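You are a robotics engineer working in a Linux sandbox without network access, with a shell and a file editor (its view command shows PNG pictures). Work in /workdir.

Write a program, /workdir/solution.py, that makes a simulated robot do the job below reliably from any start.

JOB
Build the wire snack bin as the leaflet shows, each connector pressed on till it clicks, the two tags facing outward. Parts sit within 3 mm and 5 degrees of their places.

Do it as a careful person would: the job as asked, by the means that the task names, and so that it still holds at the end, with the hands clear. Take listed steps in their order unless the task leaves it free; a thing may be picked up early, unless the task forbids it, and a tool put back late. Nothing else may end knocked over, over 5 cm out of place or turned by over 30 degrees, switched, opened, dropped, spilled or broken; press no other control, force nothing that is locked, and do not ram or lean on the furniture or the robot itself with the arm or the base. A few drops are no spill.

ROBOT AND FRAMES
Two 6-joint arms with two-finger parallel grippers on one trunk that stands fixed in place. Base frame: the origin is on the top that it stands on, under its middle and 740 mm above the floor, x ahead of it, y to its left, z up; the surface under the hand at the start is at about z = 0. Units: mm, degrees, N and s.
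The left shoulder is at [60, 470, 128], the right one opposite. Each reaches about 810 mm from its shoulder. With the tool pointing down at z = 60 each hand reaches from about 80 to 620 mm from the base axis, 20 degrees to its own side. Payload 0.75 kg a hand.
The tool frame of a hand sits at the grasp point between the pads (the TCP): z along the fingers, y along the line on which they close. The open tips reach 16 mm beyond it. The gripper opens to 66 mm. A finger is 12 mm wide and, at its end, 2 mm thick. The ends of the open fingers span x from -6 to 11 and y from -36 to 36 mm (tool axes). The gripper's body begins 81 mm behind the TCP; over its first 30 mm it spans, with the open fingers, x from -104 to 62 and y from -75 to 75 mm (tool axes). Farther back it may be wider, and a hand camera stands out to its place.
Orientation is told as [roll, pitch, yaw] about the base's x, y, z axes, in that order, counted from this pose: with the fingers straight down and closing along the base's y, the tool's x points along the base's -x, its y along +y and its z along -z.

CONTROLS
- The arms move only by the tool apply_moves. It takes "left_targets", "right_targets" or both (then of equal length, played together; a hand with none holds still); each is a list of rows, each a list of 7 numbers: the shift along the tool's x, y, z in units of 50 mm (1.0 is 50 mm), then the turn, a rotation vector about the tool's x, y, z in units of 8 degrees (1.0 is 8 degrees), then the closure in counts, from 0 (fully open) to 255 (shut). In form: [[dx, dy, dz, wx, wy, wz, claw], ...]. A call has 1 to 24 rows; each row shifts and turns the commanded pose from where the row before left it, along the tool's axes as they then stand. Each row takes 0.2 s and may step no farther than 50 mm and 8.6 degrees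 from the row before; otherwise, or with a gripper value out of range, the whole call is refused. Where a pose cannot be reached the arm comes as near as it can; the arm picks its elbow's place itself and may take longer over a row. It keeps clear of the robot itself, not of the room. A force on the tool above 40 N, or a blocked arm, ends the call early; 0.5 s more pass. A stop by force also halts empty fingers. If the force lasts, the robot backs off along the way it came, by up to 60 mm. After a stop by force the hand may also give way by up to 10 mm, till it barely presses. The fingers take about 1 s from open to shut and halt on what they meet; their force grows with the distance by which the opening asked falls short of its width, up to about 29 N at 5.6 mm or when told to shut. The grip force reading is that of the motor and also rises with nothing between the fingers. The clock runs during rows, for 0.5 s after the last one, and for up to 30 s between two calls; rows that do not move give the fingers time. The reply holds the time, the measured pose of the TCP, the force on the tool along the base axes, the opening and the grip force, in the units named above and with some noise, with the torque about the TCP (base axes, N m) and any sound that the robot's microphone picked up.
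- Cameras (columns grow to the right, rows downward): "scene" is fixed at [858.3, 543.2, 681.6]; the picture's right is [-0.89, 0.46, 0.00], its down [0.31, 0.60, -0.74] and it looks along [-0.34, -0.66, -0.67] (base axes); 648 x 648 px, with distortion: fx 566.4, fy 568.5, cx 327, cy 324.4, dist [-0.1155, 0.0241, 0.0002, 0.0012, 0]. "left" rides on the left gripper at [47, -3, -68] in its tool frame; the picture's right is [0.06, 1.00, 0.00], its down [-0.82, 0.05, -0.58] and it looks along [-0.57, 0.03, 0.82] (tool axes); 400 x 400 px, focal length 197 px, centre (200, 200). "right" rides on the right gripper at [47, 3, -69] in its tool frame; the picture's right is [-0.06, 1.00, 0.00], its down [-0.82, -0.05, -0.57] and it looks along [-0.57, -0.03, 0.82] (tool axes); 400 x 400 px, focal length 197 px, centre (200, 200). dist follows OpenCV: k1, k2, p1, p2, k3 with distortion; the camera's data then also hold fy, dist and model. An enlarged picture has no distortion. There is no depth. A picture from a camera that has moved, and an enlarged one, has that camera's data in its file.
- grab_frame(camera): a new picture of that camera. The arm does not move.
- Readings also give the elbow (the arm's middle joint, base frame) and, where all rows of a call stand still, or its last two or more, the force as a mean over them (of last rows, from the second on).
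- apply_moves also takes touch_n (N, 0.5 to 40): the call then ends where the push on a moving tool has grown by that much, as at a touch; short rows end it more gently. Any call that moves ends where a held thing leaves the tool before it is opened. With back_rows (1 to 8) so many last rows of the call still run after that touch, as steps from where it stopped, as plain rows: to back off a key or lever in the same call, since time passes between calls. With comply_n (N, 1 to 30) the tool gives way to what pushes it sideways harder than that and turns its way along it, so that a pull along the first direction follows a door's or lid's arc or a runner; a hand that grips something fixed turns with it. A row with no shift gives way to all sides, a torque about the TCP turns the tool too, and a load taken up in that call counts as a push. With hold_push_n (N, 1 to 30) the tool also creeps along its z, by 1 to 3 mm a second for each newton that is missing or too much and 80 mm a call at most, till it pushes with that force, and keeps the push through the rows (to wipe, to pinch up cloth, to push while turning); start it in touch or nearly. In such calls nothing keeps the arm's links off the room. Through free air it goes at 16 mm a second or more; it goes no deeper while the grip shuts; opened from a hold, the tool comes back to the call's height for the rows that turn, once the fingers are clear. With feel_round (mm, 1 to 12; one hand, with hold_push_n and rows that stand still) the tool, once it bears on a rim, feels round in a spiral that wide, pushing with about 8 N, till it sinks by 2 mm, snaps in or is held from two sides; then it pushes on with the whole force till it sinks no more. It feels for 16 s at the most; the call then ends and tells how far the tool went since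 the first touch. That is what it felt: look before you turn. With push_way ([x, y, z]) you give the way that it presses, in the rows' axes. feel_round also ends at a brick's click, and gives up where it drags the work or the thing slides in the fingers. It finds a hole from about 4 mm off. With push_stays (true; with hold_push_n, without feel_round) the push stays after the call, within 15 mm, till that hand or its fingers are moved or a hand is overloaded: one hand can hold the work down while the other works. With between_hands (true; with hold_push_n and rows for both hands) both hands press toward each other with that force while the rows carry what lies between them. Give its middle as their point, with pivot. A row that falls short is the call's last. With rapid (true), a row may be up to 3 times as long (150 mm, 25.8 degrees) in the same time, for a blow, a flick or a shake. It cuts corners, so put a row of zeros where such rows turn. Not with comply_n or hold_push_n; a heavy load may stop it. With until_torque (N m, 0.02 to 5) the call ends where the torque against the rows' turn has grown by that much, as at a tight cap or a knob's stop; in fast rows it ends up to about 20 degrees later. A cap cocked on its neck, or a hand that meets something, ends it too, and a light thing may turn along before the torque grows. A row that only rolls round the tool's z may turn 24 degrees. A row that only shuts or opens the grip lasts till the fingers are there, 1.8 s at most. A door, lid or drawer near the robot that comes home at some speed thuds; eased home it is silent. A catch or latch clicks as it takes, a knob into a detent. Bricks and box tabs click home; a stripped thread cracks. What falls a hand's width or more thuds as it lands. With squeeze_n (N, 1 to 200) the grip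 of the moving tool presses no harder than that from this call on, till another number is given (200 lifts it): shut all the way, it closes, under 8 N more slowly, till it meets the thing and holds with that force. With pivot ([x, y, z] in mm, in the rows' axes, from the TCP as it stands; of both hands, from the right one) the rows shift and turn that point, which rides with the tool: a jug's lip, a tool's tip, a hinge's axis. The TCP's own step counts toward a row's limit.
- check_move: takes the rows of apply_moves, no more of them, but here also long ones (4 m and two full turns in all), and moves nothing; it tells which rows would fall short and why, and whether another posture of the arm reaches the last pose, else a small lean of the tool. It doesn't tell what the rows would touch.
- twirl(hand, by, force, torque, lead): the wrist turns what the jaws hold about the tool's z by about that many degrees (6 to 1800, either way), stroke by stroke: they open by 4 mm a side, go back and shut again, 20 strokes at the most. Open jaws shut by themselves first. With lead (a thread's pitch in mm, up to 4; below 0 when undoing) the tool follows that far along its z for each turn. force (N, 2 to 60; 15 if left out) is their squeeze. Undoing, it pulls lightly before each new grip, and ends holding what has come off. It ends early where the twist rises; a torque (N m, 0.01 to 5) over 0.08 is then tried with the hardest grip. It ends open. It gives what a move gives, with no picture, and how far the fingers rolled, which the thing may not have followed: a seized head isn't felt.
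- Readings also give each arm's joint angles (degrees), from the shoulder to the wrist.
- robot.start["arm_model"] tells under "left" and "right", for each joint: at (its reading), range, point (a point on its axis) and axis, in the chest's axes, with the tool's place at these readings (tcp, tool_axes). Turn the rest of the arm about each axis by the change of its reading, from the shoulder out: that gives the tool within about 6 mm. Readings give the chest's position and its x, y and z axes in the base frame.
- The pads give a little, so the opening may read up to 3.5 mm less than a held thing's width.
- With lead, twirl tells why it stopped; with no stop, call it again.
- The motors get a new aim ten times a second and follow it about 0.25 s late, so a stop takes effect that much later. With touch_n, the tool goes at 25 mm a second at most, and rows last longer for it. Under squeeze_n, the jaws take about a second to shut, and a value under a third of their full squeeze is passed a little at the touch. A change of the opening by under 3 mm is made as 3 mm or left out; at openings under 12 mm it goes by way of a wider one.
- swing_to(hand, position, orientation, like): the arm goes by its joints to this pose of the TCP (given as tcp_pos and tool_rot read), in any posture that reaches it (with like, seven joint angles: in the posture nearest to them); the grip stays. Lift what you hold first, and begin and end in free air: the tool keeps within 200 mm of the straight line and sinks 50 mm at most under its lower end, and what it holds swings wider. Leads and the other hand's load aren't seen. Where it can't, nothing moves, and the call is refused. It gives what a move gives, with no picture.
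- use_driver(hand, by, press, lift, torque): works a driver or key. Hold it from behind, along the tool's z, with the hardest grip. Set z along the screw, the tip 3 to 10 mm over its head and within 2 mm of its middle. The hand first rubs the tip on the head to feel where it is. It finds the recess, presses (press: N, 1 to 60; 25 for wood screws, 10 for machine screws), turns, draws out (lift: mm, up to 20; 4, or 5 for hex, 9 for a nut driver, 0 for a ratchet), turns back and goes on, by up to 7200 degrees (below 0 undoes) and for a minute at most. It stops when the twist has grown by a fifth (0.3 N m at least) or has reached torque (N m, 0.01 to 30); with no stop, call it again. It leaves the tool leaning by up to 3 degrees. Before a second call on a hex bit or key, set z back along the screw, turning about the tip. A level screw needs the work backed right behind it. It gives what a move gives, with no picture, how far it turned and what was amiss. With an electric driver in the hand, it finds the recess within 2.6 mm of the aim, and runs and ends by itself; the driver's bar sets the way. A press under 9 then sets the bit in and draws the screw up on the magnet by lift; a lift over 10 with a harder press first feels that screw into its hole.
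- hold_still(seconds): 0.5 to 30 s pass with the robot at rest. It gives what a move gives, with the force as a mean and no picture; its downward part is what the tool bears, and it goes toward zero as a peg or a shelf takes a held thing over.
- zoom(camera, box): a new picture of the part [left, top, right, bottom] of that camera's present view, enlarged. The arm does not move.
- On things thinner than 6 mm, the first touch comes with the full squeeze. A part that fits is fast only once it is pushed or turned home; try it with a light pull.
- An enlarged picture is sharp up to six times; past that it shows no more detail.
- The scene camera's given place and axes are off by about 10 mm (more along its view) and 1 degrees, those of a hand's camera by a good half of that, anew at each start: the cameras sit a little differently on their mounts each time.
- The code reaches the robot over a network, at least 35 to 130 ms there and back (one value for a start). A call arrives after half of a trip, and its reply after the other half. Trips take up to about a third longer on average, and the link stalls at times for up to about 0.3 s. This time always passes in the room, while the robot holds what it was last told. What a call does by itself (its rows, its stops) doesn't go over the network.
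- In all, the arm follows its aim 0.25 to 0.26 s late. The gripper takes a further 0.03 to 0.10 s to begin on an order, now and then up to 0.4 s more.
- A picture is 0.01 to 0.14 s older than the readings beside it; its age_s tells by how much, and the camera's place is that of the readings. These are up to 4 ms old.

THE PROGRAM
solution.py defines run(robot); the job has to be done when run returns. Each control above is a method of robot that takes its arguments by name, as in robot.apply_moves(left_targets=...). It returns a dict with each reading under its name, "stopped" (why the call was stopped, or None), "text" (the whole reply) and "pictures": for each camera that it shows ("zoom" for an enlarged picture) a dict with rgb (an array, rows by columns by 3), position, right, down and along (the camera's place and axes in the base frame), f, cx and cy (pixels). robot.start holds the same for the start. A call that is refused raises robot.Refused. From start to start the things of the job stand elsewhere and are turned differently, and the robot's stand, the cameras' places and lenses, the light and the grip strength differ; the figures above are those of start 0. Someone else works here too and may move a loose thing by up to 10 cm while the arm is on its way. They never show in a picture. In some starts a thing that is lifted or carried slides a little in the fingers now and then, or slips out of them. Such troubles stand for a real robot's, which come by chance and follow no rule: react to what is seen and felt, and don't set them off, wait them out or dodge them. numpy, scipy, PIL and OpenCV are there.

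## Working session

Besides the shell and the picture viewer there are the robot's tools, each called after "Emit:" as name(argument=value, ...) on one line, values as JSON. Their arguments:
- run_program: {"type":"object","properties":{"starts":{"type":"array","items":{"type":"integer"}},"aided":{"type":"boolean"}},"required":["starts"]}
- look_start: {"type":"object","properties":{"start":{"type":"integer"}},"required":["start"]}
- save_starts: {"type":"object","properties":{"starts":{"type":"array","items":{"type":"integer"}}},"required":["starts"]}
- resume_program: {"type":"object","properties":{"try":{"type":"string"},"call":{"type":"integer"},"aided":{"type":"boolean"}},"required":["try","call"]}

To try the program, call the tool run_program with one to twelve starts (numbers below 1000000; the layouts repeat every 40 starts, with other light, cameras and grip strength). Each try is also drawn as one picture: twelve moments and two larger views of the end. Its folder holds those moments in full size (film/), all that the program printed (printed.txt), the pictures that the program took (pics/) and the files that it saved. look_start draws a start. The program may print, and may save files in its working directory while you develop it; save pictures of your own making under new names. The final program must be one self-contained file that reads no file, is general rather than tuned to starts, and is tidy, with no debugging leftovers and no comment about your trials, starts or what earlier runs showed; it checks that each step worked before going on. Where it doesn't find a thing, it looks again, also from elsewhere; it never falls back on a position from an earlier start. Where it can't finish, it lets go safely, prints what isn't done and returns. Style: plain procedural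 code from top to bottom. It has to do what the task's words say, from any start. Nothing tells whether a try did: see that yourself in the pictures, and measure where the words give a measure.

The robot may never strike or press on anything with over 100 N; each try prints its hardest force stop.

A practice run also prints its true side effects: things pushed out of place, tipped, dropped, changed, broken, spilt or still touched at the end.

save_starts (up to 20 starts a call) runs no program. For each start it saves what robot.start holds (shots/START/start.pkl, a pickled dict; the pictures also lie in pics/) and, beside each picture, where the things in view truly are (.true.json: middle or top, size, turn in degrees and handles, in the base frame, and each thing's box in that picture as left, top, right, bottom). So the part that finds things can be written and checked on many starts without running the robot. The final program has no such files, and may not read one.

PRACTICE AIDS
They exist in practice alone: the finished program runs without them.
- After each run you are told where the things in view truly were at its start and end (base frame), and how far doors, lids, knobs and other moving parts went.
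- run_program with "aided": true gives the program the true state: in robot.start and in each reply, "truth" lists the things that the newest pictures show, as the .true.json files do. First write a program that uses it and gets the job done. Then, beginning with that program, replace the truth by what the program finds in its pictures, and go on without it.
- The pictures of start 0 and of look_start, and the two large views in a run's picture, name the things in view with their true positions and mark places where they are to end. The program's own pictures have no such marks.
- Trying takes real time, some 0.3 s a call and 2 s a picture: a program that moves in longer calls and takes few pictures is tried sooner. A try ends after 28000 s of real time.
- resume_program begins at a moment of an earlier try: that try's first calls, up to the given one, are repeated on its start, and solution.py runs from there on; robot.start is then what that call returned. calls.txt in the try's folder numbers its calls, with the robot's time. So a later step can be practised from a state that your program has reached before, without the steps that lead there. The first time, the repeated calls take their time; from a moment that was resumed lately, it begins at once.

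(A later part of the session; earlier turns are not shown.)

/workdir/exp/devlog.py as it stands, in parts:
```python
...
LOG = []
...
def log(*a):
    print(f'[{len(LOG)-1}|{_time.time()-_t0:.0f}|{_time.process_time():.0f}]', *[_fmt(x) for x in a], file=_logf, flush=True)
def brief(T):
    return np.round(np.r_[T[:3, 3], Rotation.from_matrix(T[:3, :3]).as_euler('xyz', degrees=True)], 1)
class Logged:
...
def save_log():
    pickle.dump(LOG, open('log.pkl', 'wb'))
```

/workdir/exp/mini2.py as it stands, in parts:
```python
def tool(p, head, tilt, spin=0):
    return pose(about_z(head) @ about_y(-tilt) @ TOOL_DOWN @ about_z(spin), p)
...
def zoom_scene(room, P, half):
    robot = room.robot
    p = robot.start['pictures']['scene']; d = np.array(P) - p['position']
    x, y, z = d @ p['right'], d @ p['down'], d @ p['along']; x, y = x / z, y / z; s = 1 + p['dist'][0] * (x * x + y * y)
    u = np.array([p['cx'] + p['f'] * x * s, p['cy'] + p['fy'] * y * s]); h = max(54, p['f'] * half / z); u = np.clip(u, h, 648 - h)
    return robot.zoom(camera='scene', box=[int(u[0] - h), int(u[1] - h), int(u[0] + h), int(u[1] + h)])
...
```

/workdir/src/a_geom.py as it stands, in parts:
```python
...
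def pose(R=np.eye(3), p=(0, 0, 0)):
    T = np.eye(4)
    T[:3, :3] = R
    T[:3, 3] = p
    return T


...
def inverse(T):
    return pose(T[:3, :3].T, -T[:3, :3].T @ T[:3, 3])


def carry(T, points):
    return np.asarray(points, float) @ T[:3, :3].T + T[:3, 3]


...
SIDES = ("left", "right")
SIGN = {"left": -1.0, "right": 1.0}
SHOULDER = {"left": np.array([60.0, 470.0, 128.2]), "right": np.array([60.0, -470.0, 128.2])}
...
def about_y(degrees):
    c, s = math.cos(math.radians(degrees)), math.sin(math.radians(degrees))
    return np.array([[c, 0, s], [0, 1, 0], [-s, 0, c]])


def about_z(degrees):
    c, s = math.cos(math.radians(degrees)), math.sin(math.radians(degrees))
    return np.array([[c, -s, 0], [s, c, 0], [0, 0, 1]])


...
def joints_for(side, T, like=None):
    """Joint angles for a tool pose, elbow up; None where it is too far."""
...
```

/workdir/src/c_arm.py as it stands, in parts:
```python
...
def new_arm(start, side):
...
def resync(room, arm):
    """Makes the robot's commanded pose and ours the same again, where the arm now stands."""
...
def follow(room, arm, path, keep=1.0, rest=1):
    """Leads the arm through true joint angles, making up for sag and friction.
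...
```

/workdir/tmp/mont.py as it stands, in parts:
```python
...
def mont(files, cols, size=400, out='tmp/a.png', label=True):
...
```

View /workdir/tmp/a.png

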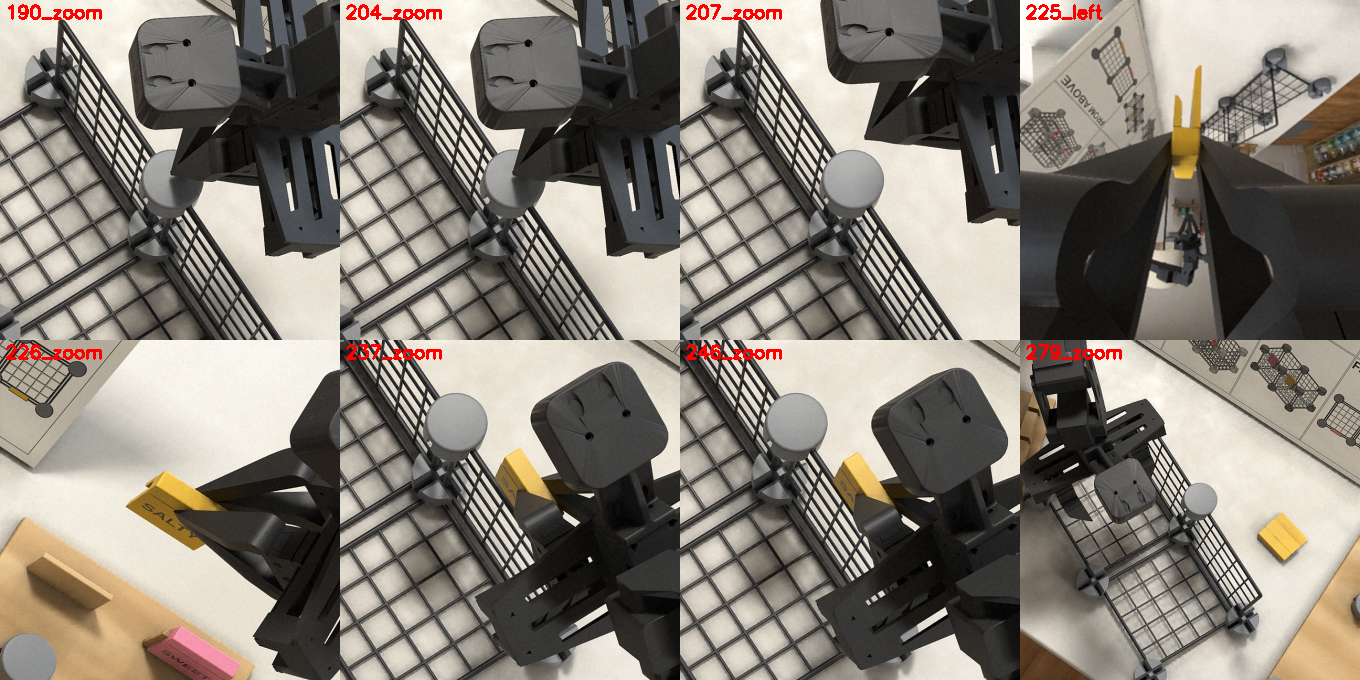

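```bash
cd /workdir; cat > exp/e9.py <<'EOF'

def run(robot):
    robot = Logged(robot)
    room = SimpleNamespace(robot=robot, arms={s: new_arm(robot.start, s) for s in SIDES}, clicks=0)
    try:
        for a in room.arms.values():
            resync(room, a); p = a.tool[:3, 3].copy(); d = p - SHOULDER[a.side]; h = math.degrees(math.atan2(d[1], d[0])); p[2] = 340
            log(a.q, brief(a.tool))
            q = joints_for(a.side, tool(p, h, 35), a.q)
            mid = q.copy(); mid[5] = a.q[5]
            park = joints_for(a.side, tool([300, -SIGN[a.side] * 560, 300], -SIGN[a.side] * 20, 10)); log(q, park)
            follow(room, a, [mid, park], keep=0)
        r = robot.grab_frame(camera='scene')
        tr = robot.start['truth']
        def at(n): return np.mean([t['centre'] for t in tr if n in t['name']], 0)
        for P, half in (([450, 0, 50], 520), (at('floor'), 190), (at('wire grid'), 190), (at('connector'), 230), ([230, at('floor')[1], 130], 330)):
            r = zoom_scene(room, P, half); p = r['pictures']['zoom']; log(LOG[-1][1], p['f'], p['cx'], p['cy'], p['along'])
        p = robot.start['pictures']['scene']; log({k: v for k, v in p.items() if k != 'rgb'})
    finally:
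        save_log()
EOF
sed -i 's/h = max(54, p\[.f.\] \* half \/ z); u = np.clip(u, h, 648 - h)/h = min(324, max(54, p["f"] * half \/ z)); u = np.clip(u, h, 648 - h)/' exp/mini2.py
cat src/a_geom.py src/c_arm.py exp/devlog.py exp/mini2.py exp/e9.py > solution.py
```

```text
(no output)
```

Emit:
run_program(starts=[2,8,9,10,11,17], aided=true)

```text
start 2: the program ran to its end; ended at 10 s after 10 calls; force stops 0; side effects: none; picture: runs/014_start2/film.png
truly, at the start (base frame, mm): wire bin floor middle [492.0, 25.0, 10.0], turned 148.0 degrees; wire grid middle [580.0, -258.0, 67.0], turned 99.0 degrees; wire grid middle [544.0, -264.0, 67.0], turned 99.0 degrees; wire grid middle [507.0, -271.0, 67.0], turned 99.0 degrees; wire grid middle [471.0, -277.0, 67.0], turned 99.0 degrees; wire grid middle [434.0, -283.0, 67.0], turned 99.0 degrees; wire grid middle [398.0, -289.0, 67.0], turned 99.0 degrees; wire grid middle [361.0, -295.0, 67.0], turned 99.0 degrees; sweet tag middle [450.0, 267.0, 14.0], turned -112.0 degrees; salty tag middle [404.0, 294.0, 14.0], turned 96.0 degrees; slotted connector middle [604.0, 231.0, 19.0], turned -172.0 degrees; slotted connector middle [596.0, 394.0, 19.0], turned 25.0 degrees; slotted connector middle [501.0, 236.0, 19.0], turned 82.0 degrees; slotted connector middle [515.0, 302.0, 19.0], turned -92.0 degrees; slotted connector middle [504.0, 371.0, 19.0], turned 89.0 degrees; slotted connector middle [412.0, 406.0, 16.0], turned 177.0 degrees
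truly, at the end (base frame, mm): wire bin floor middle [492.0, 25.0, 10.0], turned 148.0 degrees; wire grid middle [580.0, -258.0, 67.0], turned 99.0 degrees; wire grid middle [544.0, -264.0, 67.0], turned 99.0 degrees; wire grid middle [507.0, -271.0, 67.0], turned 99.0 degrees; wire grid middle [471.0, -277.0, 67.0], turned 99.0 degrees; wire grid middle [434.0, -283.0, 67.0], turned 99.0 degrees; wire grid middle [398.0, -289.0, 67.0], turned 99.0 degrees; wire grid middle [361.0, -295.0, 67.0], turned 99.0 degrees; sweet tag middle [450.0, 267.0, 14.0], turned -112.0 degrees; salty tag middle [404.0, 294.0, 14.0], turned 96.0 degrees; slotted connector middle [604.0, 231.0, 19.0], turned -172.0 degrees; slotted connector middle [596.0, 394.0, 19.0], turned 25.0 degrees; slotted connector middle [501.0, 236.0, 19.0], turned 82.0 degrees; slotted connector middle [515.0, 302.0, 19.0], turned -92.0 degrees; slotted connector middle [504.0, 371.0, 19.0], turned 89.0 degrees; slotted connector middle [412.0, 406.0, 16.0], turned 177.0 degrees

start 8: the program ran to its end; ended at 9 s after 10 calls; force stops 0; side effects: none; picture: runs/014_start8/film.png
truly, at the start (base frame, mm): wire bin floor middle [572.0, 91.0, 10.0], turned 90.0 degrees; wire grid middle [639.0, -191.0, 67.0], turned 106.0 degrees; wire grid middle [604.0, -202.0, 67.0], turned 106.0 degrees; wire grid middle [568.0, -212.0, 67.0], turned 106.0 degrees; wire grid middle [533.0, -223.0, 67.0], turned 106.0 degrees; wire grid middle [497.0, -233.0, 67.0], turned 106.0 degrees; wire grid middle [462.0, -244.0, 67.0], turned 106.0 degrees; wire grid middle [426.0, -254.0, 67.0], turned 106.0 degrees; sweet tag middle [518.0, 464.0, 12.0], turned -27.0 degrees; salty tag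 middle [446.0, 475.0, 6.0], turned -55.0 degrees; slotted connector middle [642.0, 339.0, 19.0], turned 176.0 degrees; slotted connector middle [621.0, 395.0, 19.0], turned 112.0 degrees; slotted connector middle [556.0, 287.0, 19.0], turned 111.0 degrees; slotted connector middle [548.0, 376.0, 19.0], turned -158.0 degrees; slotted connector middle [493.0, 291.0, 19.0], turned -6.0 degrees; slotted connector middle [482.0, 401.0, 19.0], turned -148.0 degrees
truly, at the end (base frame, mm): wire bin floor middle [572.0, 91.0, 10.0], turned 90.0 degrees; wire grid middle [639.0, -191.0, 67.0], turned 106.0 degrees; wire grid middle [604.0, -202.0, 67.0], turned 106.0 degrees; wire grid middle [568.0, -212.0, 67.0], turned 106.0 degrees; wire grid middle [533.0, -223.0, 67.0], turned 106.0 degrees; wire grid middle [497.0, -233.0, 67.0], turned 106.0 degrees; wire grid middle [462.0, -244.0, 67.0], turned 106.0 degrees; wire grid middle [426.0, -254.0, 67.0], turned 106.0 degrees; sweet tag middle [518.0, 464.0, 12.0], turned -27.0 degrees; salty tag middle [446.0, 475.0, 6.0], turned -55.0 degrees; slotted connector middle [642.0, 339.0, 19.0], turned 176.0 degrees; slotted connector middle [621.0, 395.0, 19.0], turned 112.0 degrees; slotted connector middle [556.0, 287.0, 19.0], turned 111.0 degrees; slotted connector middle [548.0, 376.0, 19.0], turned -158.0 degrees; slotted connector middle [493.0, 291.0, 19.0], turned -6.0 degrees; slotted connector middle [482.0, 401.0, 19.0], turned -148.0 degrees

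start 9: the program ran to its end; ended at 11 s after 10 calls; force stops 0; side effects: none; picture: runs/014_start9/film.png
truly, at the start (base frame, mm): wire bin floor middle [471.0, 11.0, 10.0], turned -173.0 degrees; wire grid middle [583.0, -197.0, 67.0], turned 100.0 degrees; wire grid middle [546.0, -203.0, 67.0], turned 100.0 degrees; wire grid middle [510.0, -210.0, 67.0], turned 100.0 degrees; wire grid middle [473.0, -216.0, 67.0], turned 100.0 degrees; wire grid middle [437.0, -223.0, 67.0], turned 100.0 degrees; wire grid middle [400.0, -229.0, 67.0], turned 100.0 degrees; wire grid middle [364.0, -235.0, 67.0], turned 100.0 degrees; sweet tag middle [375.0, 355.0, 36.0], turned 90.0 degrees; salty tag middle [415.0, 212.0, 12.0], turned -172.0 degrees; slotted connector middle [613.0, 252.0, 16.0], turned 112.0 degrees; slotted connector middle [613.0, 388.0, 16.0], turned 117.0 degrees; slotted connector middle [503.0, 227.0, 19.0], turned -100.0 degrees; slotted connector middle [501.0, 386.0, 19.0], turned 179.0 degrees; slotted connector middle [487.0, 293.0, 19.0], turned 46.0 degrees; slotted connector middle [415.0, 355.0, 19.0], turned -93.0 degrees
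truly, at the end (base frame, mm): wire bin floor middle [471.0, 11.0, 10.0], turned -173.0 degrees; wire grid middle [583.0, -197.0, 67.0], turned 100.0 degrees; wire grid middle [546.0, -203.0, 67.0], turned 100.0 degrees; wire grid middle [510.0, -210.0, 67.0], turned 100.0 degrees; wire grid middle [473.0, -216.0, 67.0], turned 100.0 degrees; wire grid middle [437.0, -223.0, 67.0], turned 100.0 degrees; wire grid middle [400.0, -229.0, 67.0], turned 100.0 degrees; wire grid middle [364.0, -235.0, 67.0], turned 100.0 degrees; sweet tag middle [375.0, 355.0, 36.0], turned 90.0 degrees; salty tag middle [415.0, 212.0, 12.0], turned -172.0 degrees; slotted connector middle [613.0, 252.0, 16.0], turned 112.0 degrees; slotted connector middle [613.0, 388.0, 16.0], turned 117.0 degrees; slotted connector middle [503.0, 227.0, 19.0], turned -100.0 degrees; slotted connector middle [501.0, 386.0, 19.0], turned 179.0 degrees; slotted connector middle [487.0, 293.0, 19.0], turned 46.0 degrees; slotted connector middle [415.0, 355.0, 19.0], turned -93.0 degrees

start 10: the program ran to its end; ended at 10 s after 10 calls; force stops 0; side effects: none; picture: runs/014_start10/film.png
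truly, at the start (base frame, mm): wire bin floor middle [537.0, 94.0, 10.0], turned 22.0 degrees; wire grid middle [633.0, -175.0, 67.0], turned 87.0 degrees; wire grid middle [596.0, -173.0, 67.0], turned 87.0 degrees; wire grid middle [560.0, -171.0, 67.0], turned 87.0 degrees; wire grid middle [523.0, -169.0, 67.0], turned 87.0 degrees; wire grid middle [486.0, -167.0, 67.0], turned 87.0 degrees; wire grid middle [449.0, -165.0, 67.0], turned 87.0 degrees; wire grid middle [412.0, -163.0, 67.0], turned 87.0 degrees; sweet tag middle [432.0, 369.0, 30.0], turned 21.0 degrees; salty tag middle [437.0, 314.0, 36.0], turned 91.0 degrees; slotted connector middle [662.0, 286.0, 19.0], turned -34.0 degrees; slotted connector middle [653.0, 430.0, 19.0], turned 102.0 degrees; slotted connector middle [567.0, 321.0, 19.0], turned 141.0 degrees; slotted connector middle [565.0, 401.0, 19.0], turned 166.0 degrees; slotted connector middle [494.0, 285.0, 19.0], turned 151.0 degrees; slotted connector middle [484.0, 458.0, 16.0], turned -27.0 degrees
truly, at the end (base frame, mm): wire bin floor middle [537.0, 94.0, 10.0], turned 22.0 degrees; wire grid middle [633.0, -175.0, 67.0], turned 87.0 degrees; wire grid middle [596.0, -173.0, 67.0], turned 87.0 degrees; wire grid middle [560.0, -171.0, 67.0], turned 87.0 degrees; wire grid middle [523.0, -169.0, 67.0], turned 87.0 degrees; wire grid middle [486.0, -167.0, 67.0], turned 87.0 degrees; wire grid middle [449.0, -165.0, 67.0], turned 87.0 degrees; wire grid middle [412.0, -163.0, 67.0], turned 87.0 degrees; sweet tag middle [432.0, 369.0, 30.0], turned 21.0 degrees; salty tag middle [437.0, 314.0, 36.0], turned 91.0 degrees; slotted connector middle [662.0, 286.0, 19.0], turned -34.0 degrees; slotted connector middle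 [653.0, 430.0, 19.0], turned 102.0 degrees; slotted connector middle [567.0, 321.0, 19.0], turned 141.0 degrees; slotted connector middle [565.0, 401.0, 19.0], turned 166.0 degrees; slotted connector middle [494.0, 285.0, 19.0], turned 151.0 degrees; slotted connector middle [484.0, 458.0, 16.0], turned -27.0 degrees

start 11: the program ran to its end; ended at 9 s after 10 calls; force stops 0; side effects: none; picture: runs/014_start11/film.png
truly, at the start (base frame, mm): wire bin floor middle [469.0, 41.0, 10.0], turned -17.0 degrees; wire grid middle [590.0, -186.0, 67.0], turned 106.0 degrees; wire grid middle [555.0, -196.0, 67.0], turned 106.0 degrees; wire grid middle [519.0, -207.0, 67.0], turned 106.0 degrees; wire grid middle [483.0, -217.0, 67.0], turned 106.0 degrees; wire grid middle [448.0, -227.0, 67.0], turned 106.0 degrees; wire grid middle [412.0, -237.0, 67.0], turned 106.0 degrees; wire grid middle [377.0, -247.0, 67.0], turned 106.0 degrees; sweet tag middle [375.0, 355.0, 36.0], turned 90.0 degrees; salty tag middle [358.0, 210.0, 11.0], turned -46.0 degrees; slotted connector middle [529.0, 209.0, 16.0], turned 91.0 degrees; slotted connector middle [614.0, 385.0, 16.0], turned 107.0 degrees; slotted connector middle [505.0, 270.0, 19.0], turned 140.0 degrees; slotted connector middle [506.0, 366.0, 19.0], turned -157.0 degrees; slotted connector middle [441.0, 283.0, 19.0], turned -137.0 degrees; slotted connector middle [419.0, 354.0, 19.0], turned -129.0 degrees
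truly, at the end (base frame, mm): wire bin floor middle [469.0, 41.0, 10.0], turned -17.0 degrees; wire grid middle [590.0, -186.0, 67.0], turned 106.0 degrees; wire grid middle [555.0, -196.0, 67.0], turned 106.0 degrees; wire grid middle [519.0, -207.0, 67.0], turned 106.0 degrees; wire grid middle [483.0, -217.0, 67.0], turned 106.0 degrees; wire grid middle [448.0, -227.0, 67.0], turned 106.0 degrees; wire grid middle [412.0, -237.0, 67.0], turned 106.0 degrees; wire grid middle [377.0, -247.0, 67.0], turned 106.0 degrees; sweet tag middle [375.0, 355.0, 36.0], turned 90.0 degrees; salty tag middle [358.0, 210.0, 11.0], turned -46.0 degrees; slotted connector middle [529.0, 209.0, 16.0], turned 91.0 degrees; slotted connector middle [614.0, 385.0, 16.0], turned 107.0 degrees; slotted connector middle [505.0, 270.0, 19.0], turned 140.0 degrees; slotted connector middle [506.0, 366.0, 19.0], turned -157.0 degrees; slotted connector middle [441.0, 283.0, 19.0], turned -137.0 degrees; slotted connector middle [419.0, 354.0, 19.0], turned -129.0 degrees

start 17: the program ran to its end; ended at 8 s after 10 calls; force stops 0; side effects: none; picture: runs/014_start17/film.png
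truly, at the start (base frame, mm): wire bin floor middle [499.0, 43.0, 10.0], turned -122.0 degrees; wire grid middle [652.0, -249.0, 67.0], turned 90.0 degrees; wire grid middle [615.0, -250.0, 67.0], turned 90.0 degrees; wire grid middle [578.0, -250.0, 67.0], turned 90.0 degrees; wire grid middle [541.0, -250.0, 67.0], turned 90.0 degrees; wire grid middle [504.0, -250.0, 67.0], turned 90.0 degrees; wire grid middle [467.0, -250.0, 67.0], turned 90.0 degrees; wire grid middle [430.0, -250.0, 67.0], turned 90.0 degrees; sweet tag middle [458.0, 411.0, 14.0], turned 95.0 degrees; salty tag middle [425.0, 315.0, 36.0], turned 90.0 degrees; slotted connector middle [649.0, 281.0, 19.0], turned -21.0 degrees; slotted connector middle [654.0, 365.0, 19.0], turned 98.0 degrees; slotted connector middle [555.0, 320.0, 19.0], turned 140.0 degrees; slotted connector middle [564.0, 422.0, 19.0], turned -153.0 degrees; slotted connector middle [487.0, 340.0, 19.0], turned -81.0 degrees; slotted connector middle [503.0, 400.0, 19.0], turned -69.0 degrees
truly, at the end (base frame, mm): wire bin floor middle [499.0, 43.0, 10.0], turned -122.0 degrees; wire grid middle [652.0, -249.0, 67.0], turned 90.0 degrees; wire grid middle [615.0, -250.0, 67.0], turned 90.0 degrees; wire grid middle [578.0, -250.0, 67.0], turned 90.0 degrees; wire grid middle [541.0, -250.0, 67.0], turned 90.0 degrees; wire grid middle [504.0, -250.0, 67.0], turned 90.0 degrees; wire grid middle [467.0, -250.0, 67.0], turned 90.0 degrees; wire grid middle [430.0, -250.0, 67.0], turned 90.0 degrees; sweet tag middle [458.0, 411.0, 14.0], turned 95.0 degrees; salty tag middle [425.0, 315.0, 36.0], turned 90.0 degrees; slotted connector middle [649.0, 281.0, 19.0], turned -21.0 degrees; slotted connector middle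 [654.0, 365.0, 19.0], turned 98.0 degrees; slotted connector middle [555.0, 320.0, 19.0], turned 140.0 degrees; slotted connector middle [564.0, 422.0, 19.0], turned -153.0 degrees; slotted connector middle [487.0, 340.0, 19.0], turned -81.0 degrees; slotted connector middle [503.0, 400.0, 19.0], turned -69.0 degrees
```

```bash
cd /workdir; cat runs/014_start8/log.txt; ls runs/014_start8/pics/*.png | xargs -n1 basename | tr '\n' ' '; rm -f tmp/a.png; python3 -c "
import sys,glob; sys.path.insert(0,'tmp'); from mont import mont
mont([sorted(glob.glob(f'runs/014_start{s}/pics/*zoom.png'))[0] for s in (2,8,9,10,11,17)],3,500)"
```

```text
[1|1|0] [49.9, 4.5, 79.2, 0.1, 97.2, 49.6] [303.5, 180.3, 256.2, 179.4, -0.6, 179.7]
[1|1|0] [50.0, -16.5, 92.9, 0.0, 68.6, 0.0] [-20.6, -24.5, 100.9, 0.1, 93.6, -0.6]
[3|4|0] [-29.7, 1.7, 92.6, -0.0, 87.3, -29.4] [374.5, -649.8, 203.8, 179.2, -1.5, 179.7]
[3|4|0] [-29.8, -19.5, 95.5, -0.0, 69.0, 0.0] [-20.6, -24.5, 100.9, 0.1, 93.6, -0.6]
[6|9|0] {'camera': 'scene', 'box': [30, 0, 554, 524]} 685.5 370.1 404.1 [-0.2, -0.1, -1.0]
[7|9|0] {'camera': 'scene', 'box': [215, 226, 405, 416]} 1995.3 382.5 335.7 [-0.2, -0.1, -1.0]
[8|10|0] {'camera': 'scene', 'box': [75, 138, 269, 332]} 1880.5 833.2 618.5 [-0.2, -0.1, -1.0]
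[9|11|0] {'camera': 'scene', 'box': [315, 247, 550, 483]} 1587.8 32.5 211.7 [-0.2, -0.1, -1.0]
[10|12|0] {'camera': 'scene', 'box': [207, 0, 553, 346]} 1051.5 223.7 608.2 [-0.2, -0.1, -1.0]
[10|12|0] {'position': array([ 780.3,  218.9, 1162.8]), 'right': array([-0.4   ,  0.9165,  0.    ]), 'down': array([ 0.8978,  0.3918, -0.2012]), 'along': array([-0.1844, -0.0805, -0.9796]), 'f': 589.1, 'cx': 327.0, 'cy': 324.4, 'fy': 591.3, 'dist': array([-0.1155,  0.0241,  0.0002,  0.0012,  0.    ]), 'model': 'radial', 'age_s': 0.024}
000_left.png 000_right.png 000_scene.png 006_scene.png 007_zoom.png 008_zoom.png 009_zoom.png 010_zoom.png 011_zoom.png 
```

View /workdir/tmp/a.png

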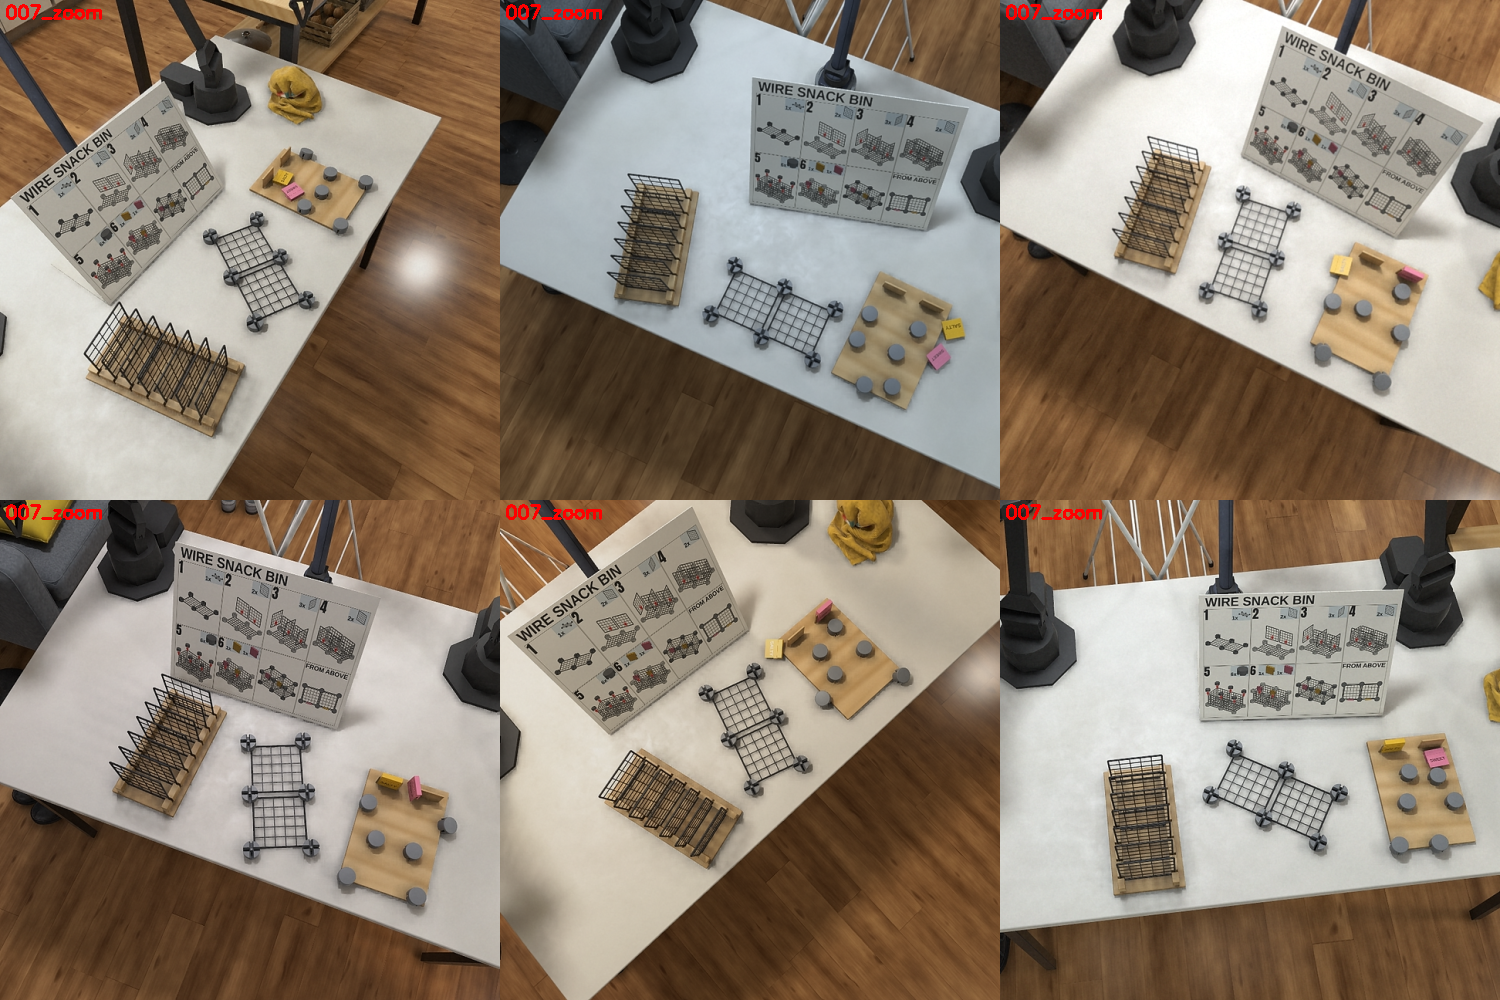

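```bash
cd /workdir; rm -f tmp/a.png; python3 -c "
import sys,glob; sys.path.insert(0,'tmp'); from mont import mont
mont(['runs/014_start17/pics/011_zoom.png','runs/014_start2/pics/011_zoom.png','runs/014_start2/pics/009_zoom.png','runs/014_start8/pics/010_zoom.png'],2,648,label=False)"
```

```text
(no output)
```

View /workdir/tmp/a.png

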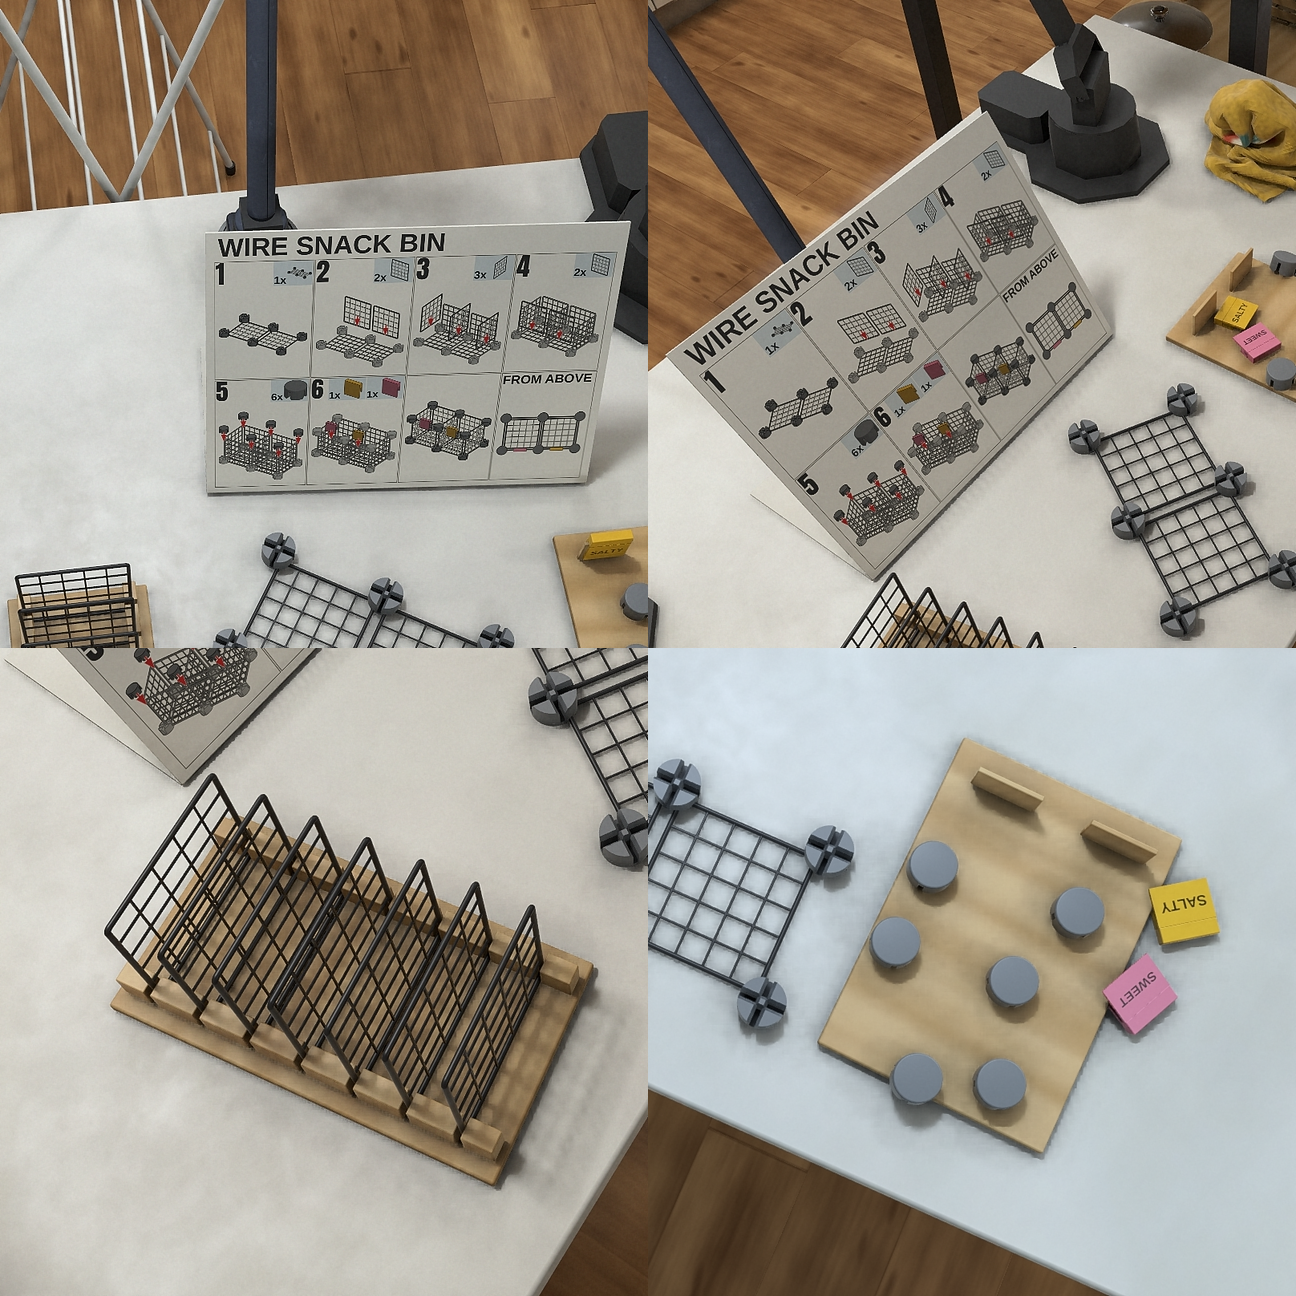

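```bash
cd /workdir; cat > tmp/m0.py <<'EOF'
import pickle,sys,glob,json
from scipy.optimize import least_squares
exec(open('src/a_geom.py').read())
np.set_printoptions(precision=1,suppress=True,linewidth=150)
def cam(f):
    j=json.load(open(f)); return np.array([j['right'],j['down'],j['along']]).T,np.array(j['position']),j['f'],np.array([j['cx'],j['cy']])
def ray(c,uv): return c[0]@np.r_[(np.array(uv)-c[3])/c[2],1]
def at(c,uv,z): d=ray(c,uv); return c[1]+d*(z-c[1][2])/d[2]
def pr(c,P): X=(P-c[1])@c[0]; return c[3]+c[2]*X[...,:2]/X[...,2:]
for f,uv,more in (('runs/014_start17/pics/011_zoom.json',[(205,233),(630,222),(587,483),(207,493)],[(214,258),(617,250),(581,479),(212,487),(213,379),(599,369),(314,256),(415,254)]),('runs/014_start2/pics/011_zoom.json',[(18,355),(340,111),(464,335),(228,579)],[])):
    c=cam(f)
    def T(x): return pose(about_z(x[2])@about_y(-x[3]),[x[0],x[1],1])
    def m(x): return carry(T(x),[[0,-x[4]/2,x[5]],[0,x[4]/2,x[5]],[0,x[4]/2,0],[0,-x[4]/2,0]])
    s=least_squares(lambda x:(pr(c,m(x))-uv).ravel(),[300,0,0,20,400,280]); print(s.x,s.fun)
    for p in more:
        M=inverse(T(s.x)); e=carry(M,c[1]); d=M[:3,:3]@ray(c,p); print(e-d*e[0]/d[0])
print('back foot',carry(inverse(pose(about_z(s.x[2]),[*s.x[:2],0])),at(c,(104,494),0)))
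c=cam('runs/014_start8/pics/010_zoom.json'); C=np.array([at(c,np.array(p)-648,9) for p in[(963,738),(1180,838),(1043,1152),(819,1043)]]); print(np.linalg.norm(C-np.roll(C,1,0),axis=1))
d=C[2]+C[3]-C[0]-C[1]; B=pose(about_z(np.degrees(np.arctan2(d[1],d[0]))),C.mean(0)*[1,1,0])
for p in[(976,769),(1043,800),(1090,822),(1156,853)]: print(carry(inverse(B),at(c,np.array(p)-648,46)))
c=cam('runs/014_start2/pics/009_zoom.json'); tops=[at(c,np.array(p)-[0,648],123) for p in[(108,934),(211,775),(446,1085),(531,907)]]; B=pose(about_z(9),np.mean(tops,0)*[1,1,0]); print(carry(inverse(B),tops))
for p,z in[((110,1004),9),((496,1183),9),((597,963),9),((117,974),29),((492,1146),29),((502,1130),29),((578,962),29),((572,978),29),((224,820),29)]: print(z,carry(inverse(B),at(c,np.array(p)-[0,648],z)))
# colours
for s in range(20):
    st=pickle.load(open(f'shots/{s}/start.pkl','rb')); rgb=st['pictures']['scene']['rgb'].astype(float); tr=json.load(open(f'shots/{s}/pics/000_scene.true.json'))['things']
    def col(t,k=2): b=t['box']; x,y=(b[0]+b[2])//2,(b[1]+b[3])//2; return np.median(rgb[y-k:y+k+1,x-k:x+k+1].reshape(-1,3),0)
    g=lambda n:[t for t in tr if n in t['name']]
    cs=g('connector'); bx=np.array([t['box'] for t in cs]); patch=rgb[bx[:,1].min():bx[:,3].max(),bx[:,0].min():bx[:,2].max()].reshape(-1,3); wood=np.median(patch[patch[:,0]>1.25*patch[:,2]],0)
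    fl=g('floor'); table=np.percentile(rgb[fl[0]['box'][1]:fl[0]['box'][3],fl[0]['box'][0]:fl[0]['box'][2]].reshape(-1,3),75,0)
    print(s,'table',table.astype(int),'wood',wood.astype(int),'conn',np.median([col(t) for t in cs],0).astype(int),'yel',[col(t).astype(int).tolist() for t in g('salty')],'pink',[col(t).astype(int).tolist() for t in g('sweet')])
EOF
python3 tmp/m0.py
```

```text
[355.1 119.   -5.   32.1 417.  294.7] [ 0.4 -0.1 -0.1  0.1  0.1 -0.3 -0.5  0.3]
[   0.  -200.   268.7]
[  0.  200.2 266.3]
[  0.  201.2   5. ]
[   0.  -202.4    7.7]
[   0.  -201.2  137.1]
[ -0.  201.5 136.8]
[   0.  -101.   268.2]
[  0.   -0.8 267.5]
[272.8 -14.1  -1.3  29.5 419.  302.6] [ 1.7 -0.9 -1.1  0.   0.8 -0.7 -1.5  1.7]
back foot [-191.3 -208.2   -0. ]
[255.4 176.4 255.8 176.7]
[-97.8 -71.7  46. ]
[-98.  -18.7  46. ]
[-97.9  18.3  46. ]
[-97.7  69.8  46. ]
[[-108.5  -57.4  123. ]
 [-112.5   54.   123. ]
 [ 112.   -53.5  123. ]
 [ 109.    56.9  123. ]]
9 [-138.6  -74.4    9. ]
9 [140.5 -70.1   9. ]
9 [139.1  78.5   9. ]
29 [-136.5  -59.4   29. ]
29 [132.2 -55.6  29. ]
29 [133.5 -45.   29. ]
29 [131.   67.7  29. ]
29 [132.   56.6  29. ]
29 [-134.7   60.1   29. ]
0 table [191 185 181] wood [172 141 103] conn [150 151 155] yel [[179, 142, 64]] pink [[119, 61, 67]]
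1 table [183 174 169] wood [147 110  77] conn [96 92 93] yel [[215, 163, 54]] pink [[168, 89, 105]]
2 table [194 190 180] wood [138 110  77] conn [94 94 92] yel [[190, 148, 52]] pink [[174, 101, 118]]
3 table [205 207 205] wood [156 133  98] conn [106 113 119] yel [[211, 174, 67]] pink [[117, 63, 74]]
4 table [187 180 164] wood [155 127  85] conn [111 110 105] yel [[127, 87, 16]] pink [[143, 73, 77]]
5 table [218 218 218] wood [182 154 113] conn [122 127 134] yel [[212, 173, 58]] pink [[129, 66, 78]]
6 table [200 203 205] wood [166 143 111] conn [115 120 129] yel [[131, 93, 30]] pink [[134, 73, 77]]
7 table [243 230 212] wood [182 143  97] conn [148 140 136] yel [[235, 175, 53]] pink [[155, 78, 79]]
8 table [189 199 205] wood [128 112  85] conn [ 97 106 115] yel [[179, 150, 49]] pink [[187, 123, 153]]
9 table [215 212 205] wood [150 121  85] conn [ 99 100 101] yel [[200, 167, 96]] pink [[107, 55, 62]]
10 table [177 172 168] wood [152 123  87] conn [108 108 112] yel [[123, 86, 19]] pink [[104, 51, 56]]
11 table [195 184 166] wood [158 129  90] conn [119 115 108] yel [[226, 197, 126]] pink [[110, 55, 55]]
12 table [207 197 187] wood [131 101  70] conn [93 89 87] yel [[215, 166, 50]] pink [[129, 66, 68]]
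13 table [234 220 208] wood [192 154 107] conn [125 121 120] yel [[153, 104, 26]] pink [[213, 123, 139]]
14 table [225 226 219] wood [183 158 117] conn [156 162 166] yel [[246, 211, 117]] pink [[130, 71, 84]]
15 table [197 191 190] wood [127 102  74] conn [84 83 86] yel [[112, 78, 23]] pink [[121, 62, 73]]
16 table [211 210 205] wood [152 127  93] conn [128 132 133] yel [[120, 87, 17]] pink [[111, 58, 66]]
17 table [213 214 210] wood [151 126  90] conn [104 107 109] yel [[142, 106, 25]] pink [[145, 82, 95]]
18 table [220 213 201] wood [148 120  86] conn [107 107 107] yel [[127, 89, 23]] pink [[121, 64, 68]]
19 table [204 195 182] wood [128 102  71] conn [80 79 79] yel [[112, 78, 16]] pink [[110, 57, 61]]
```

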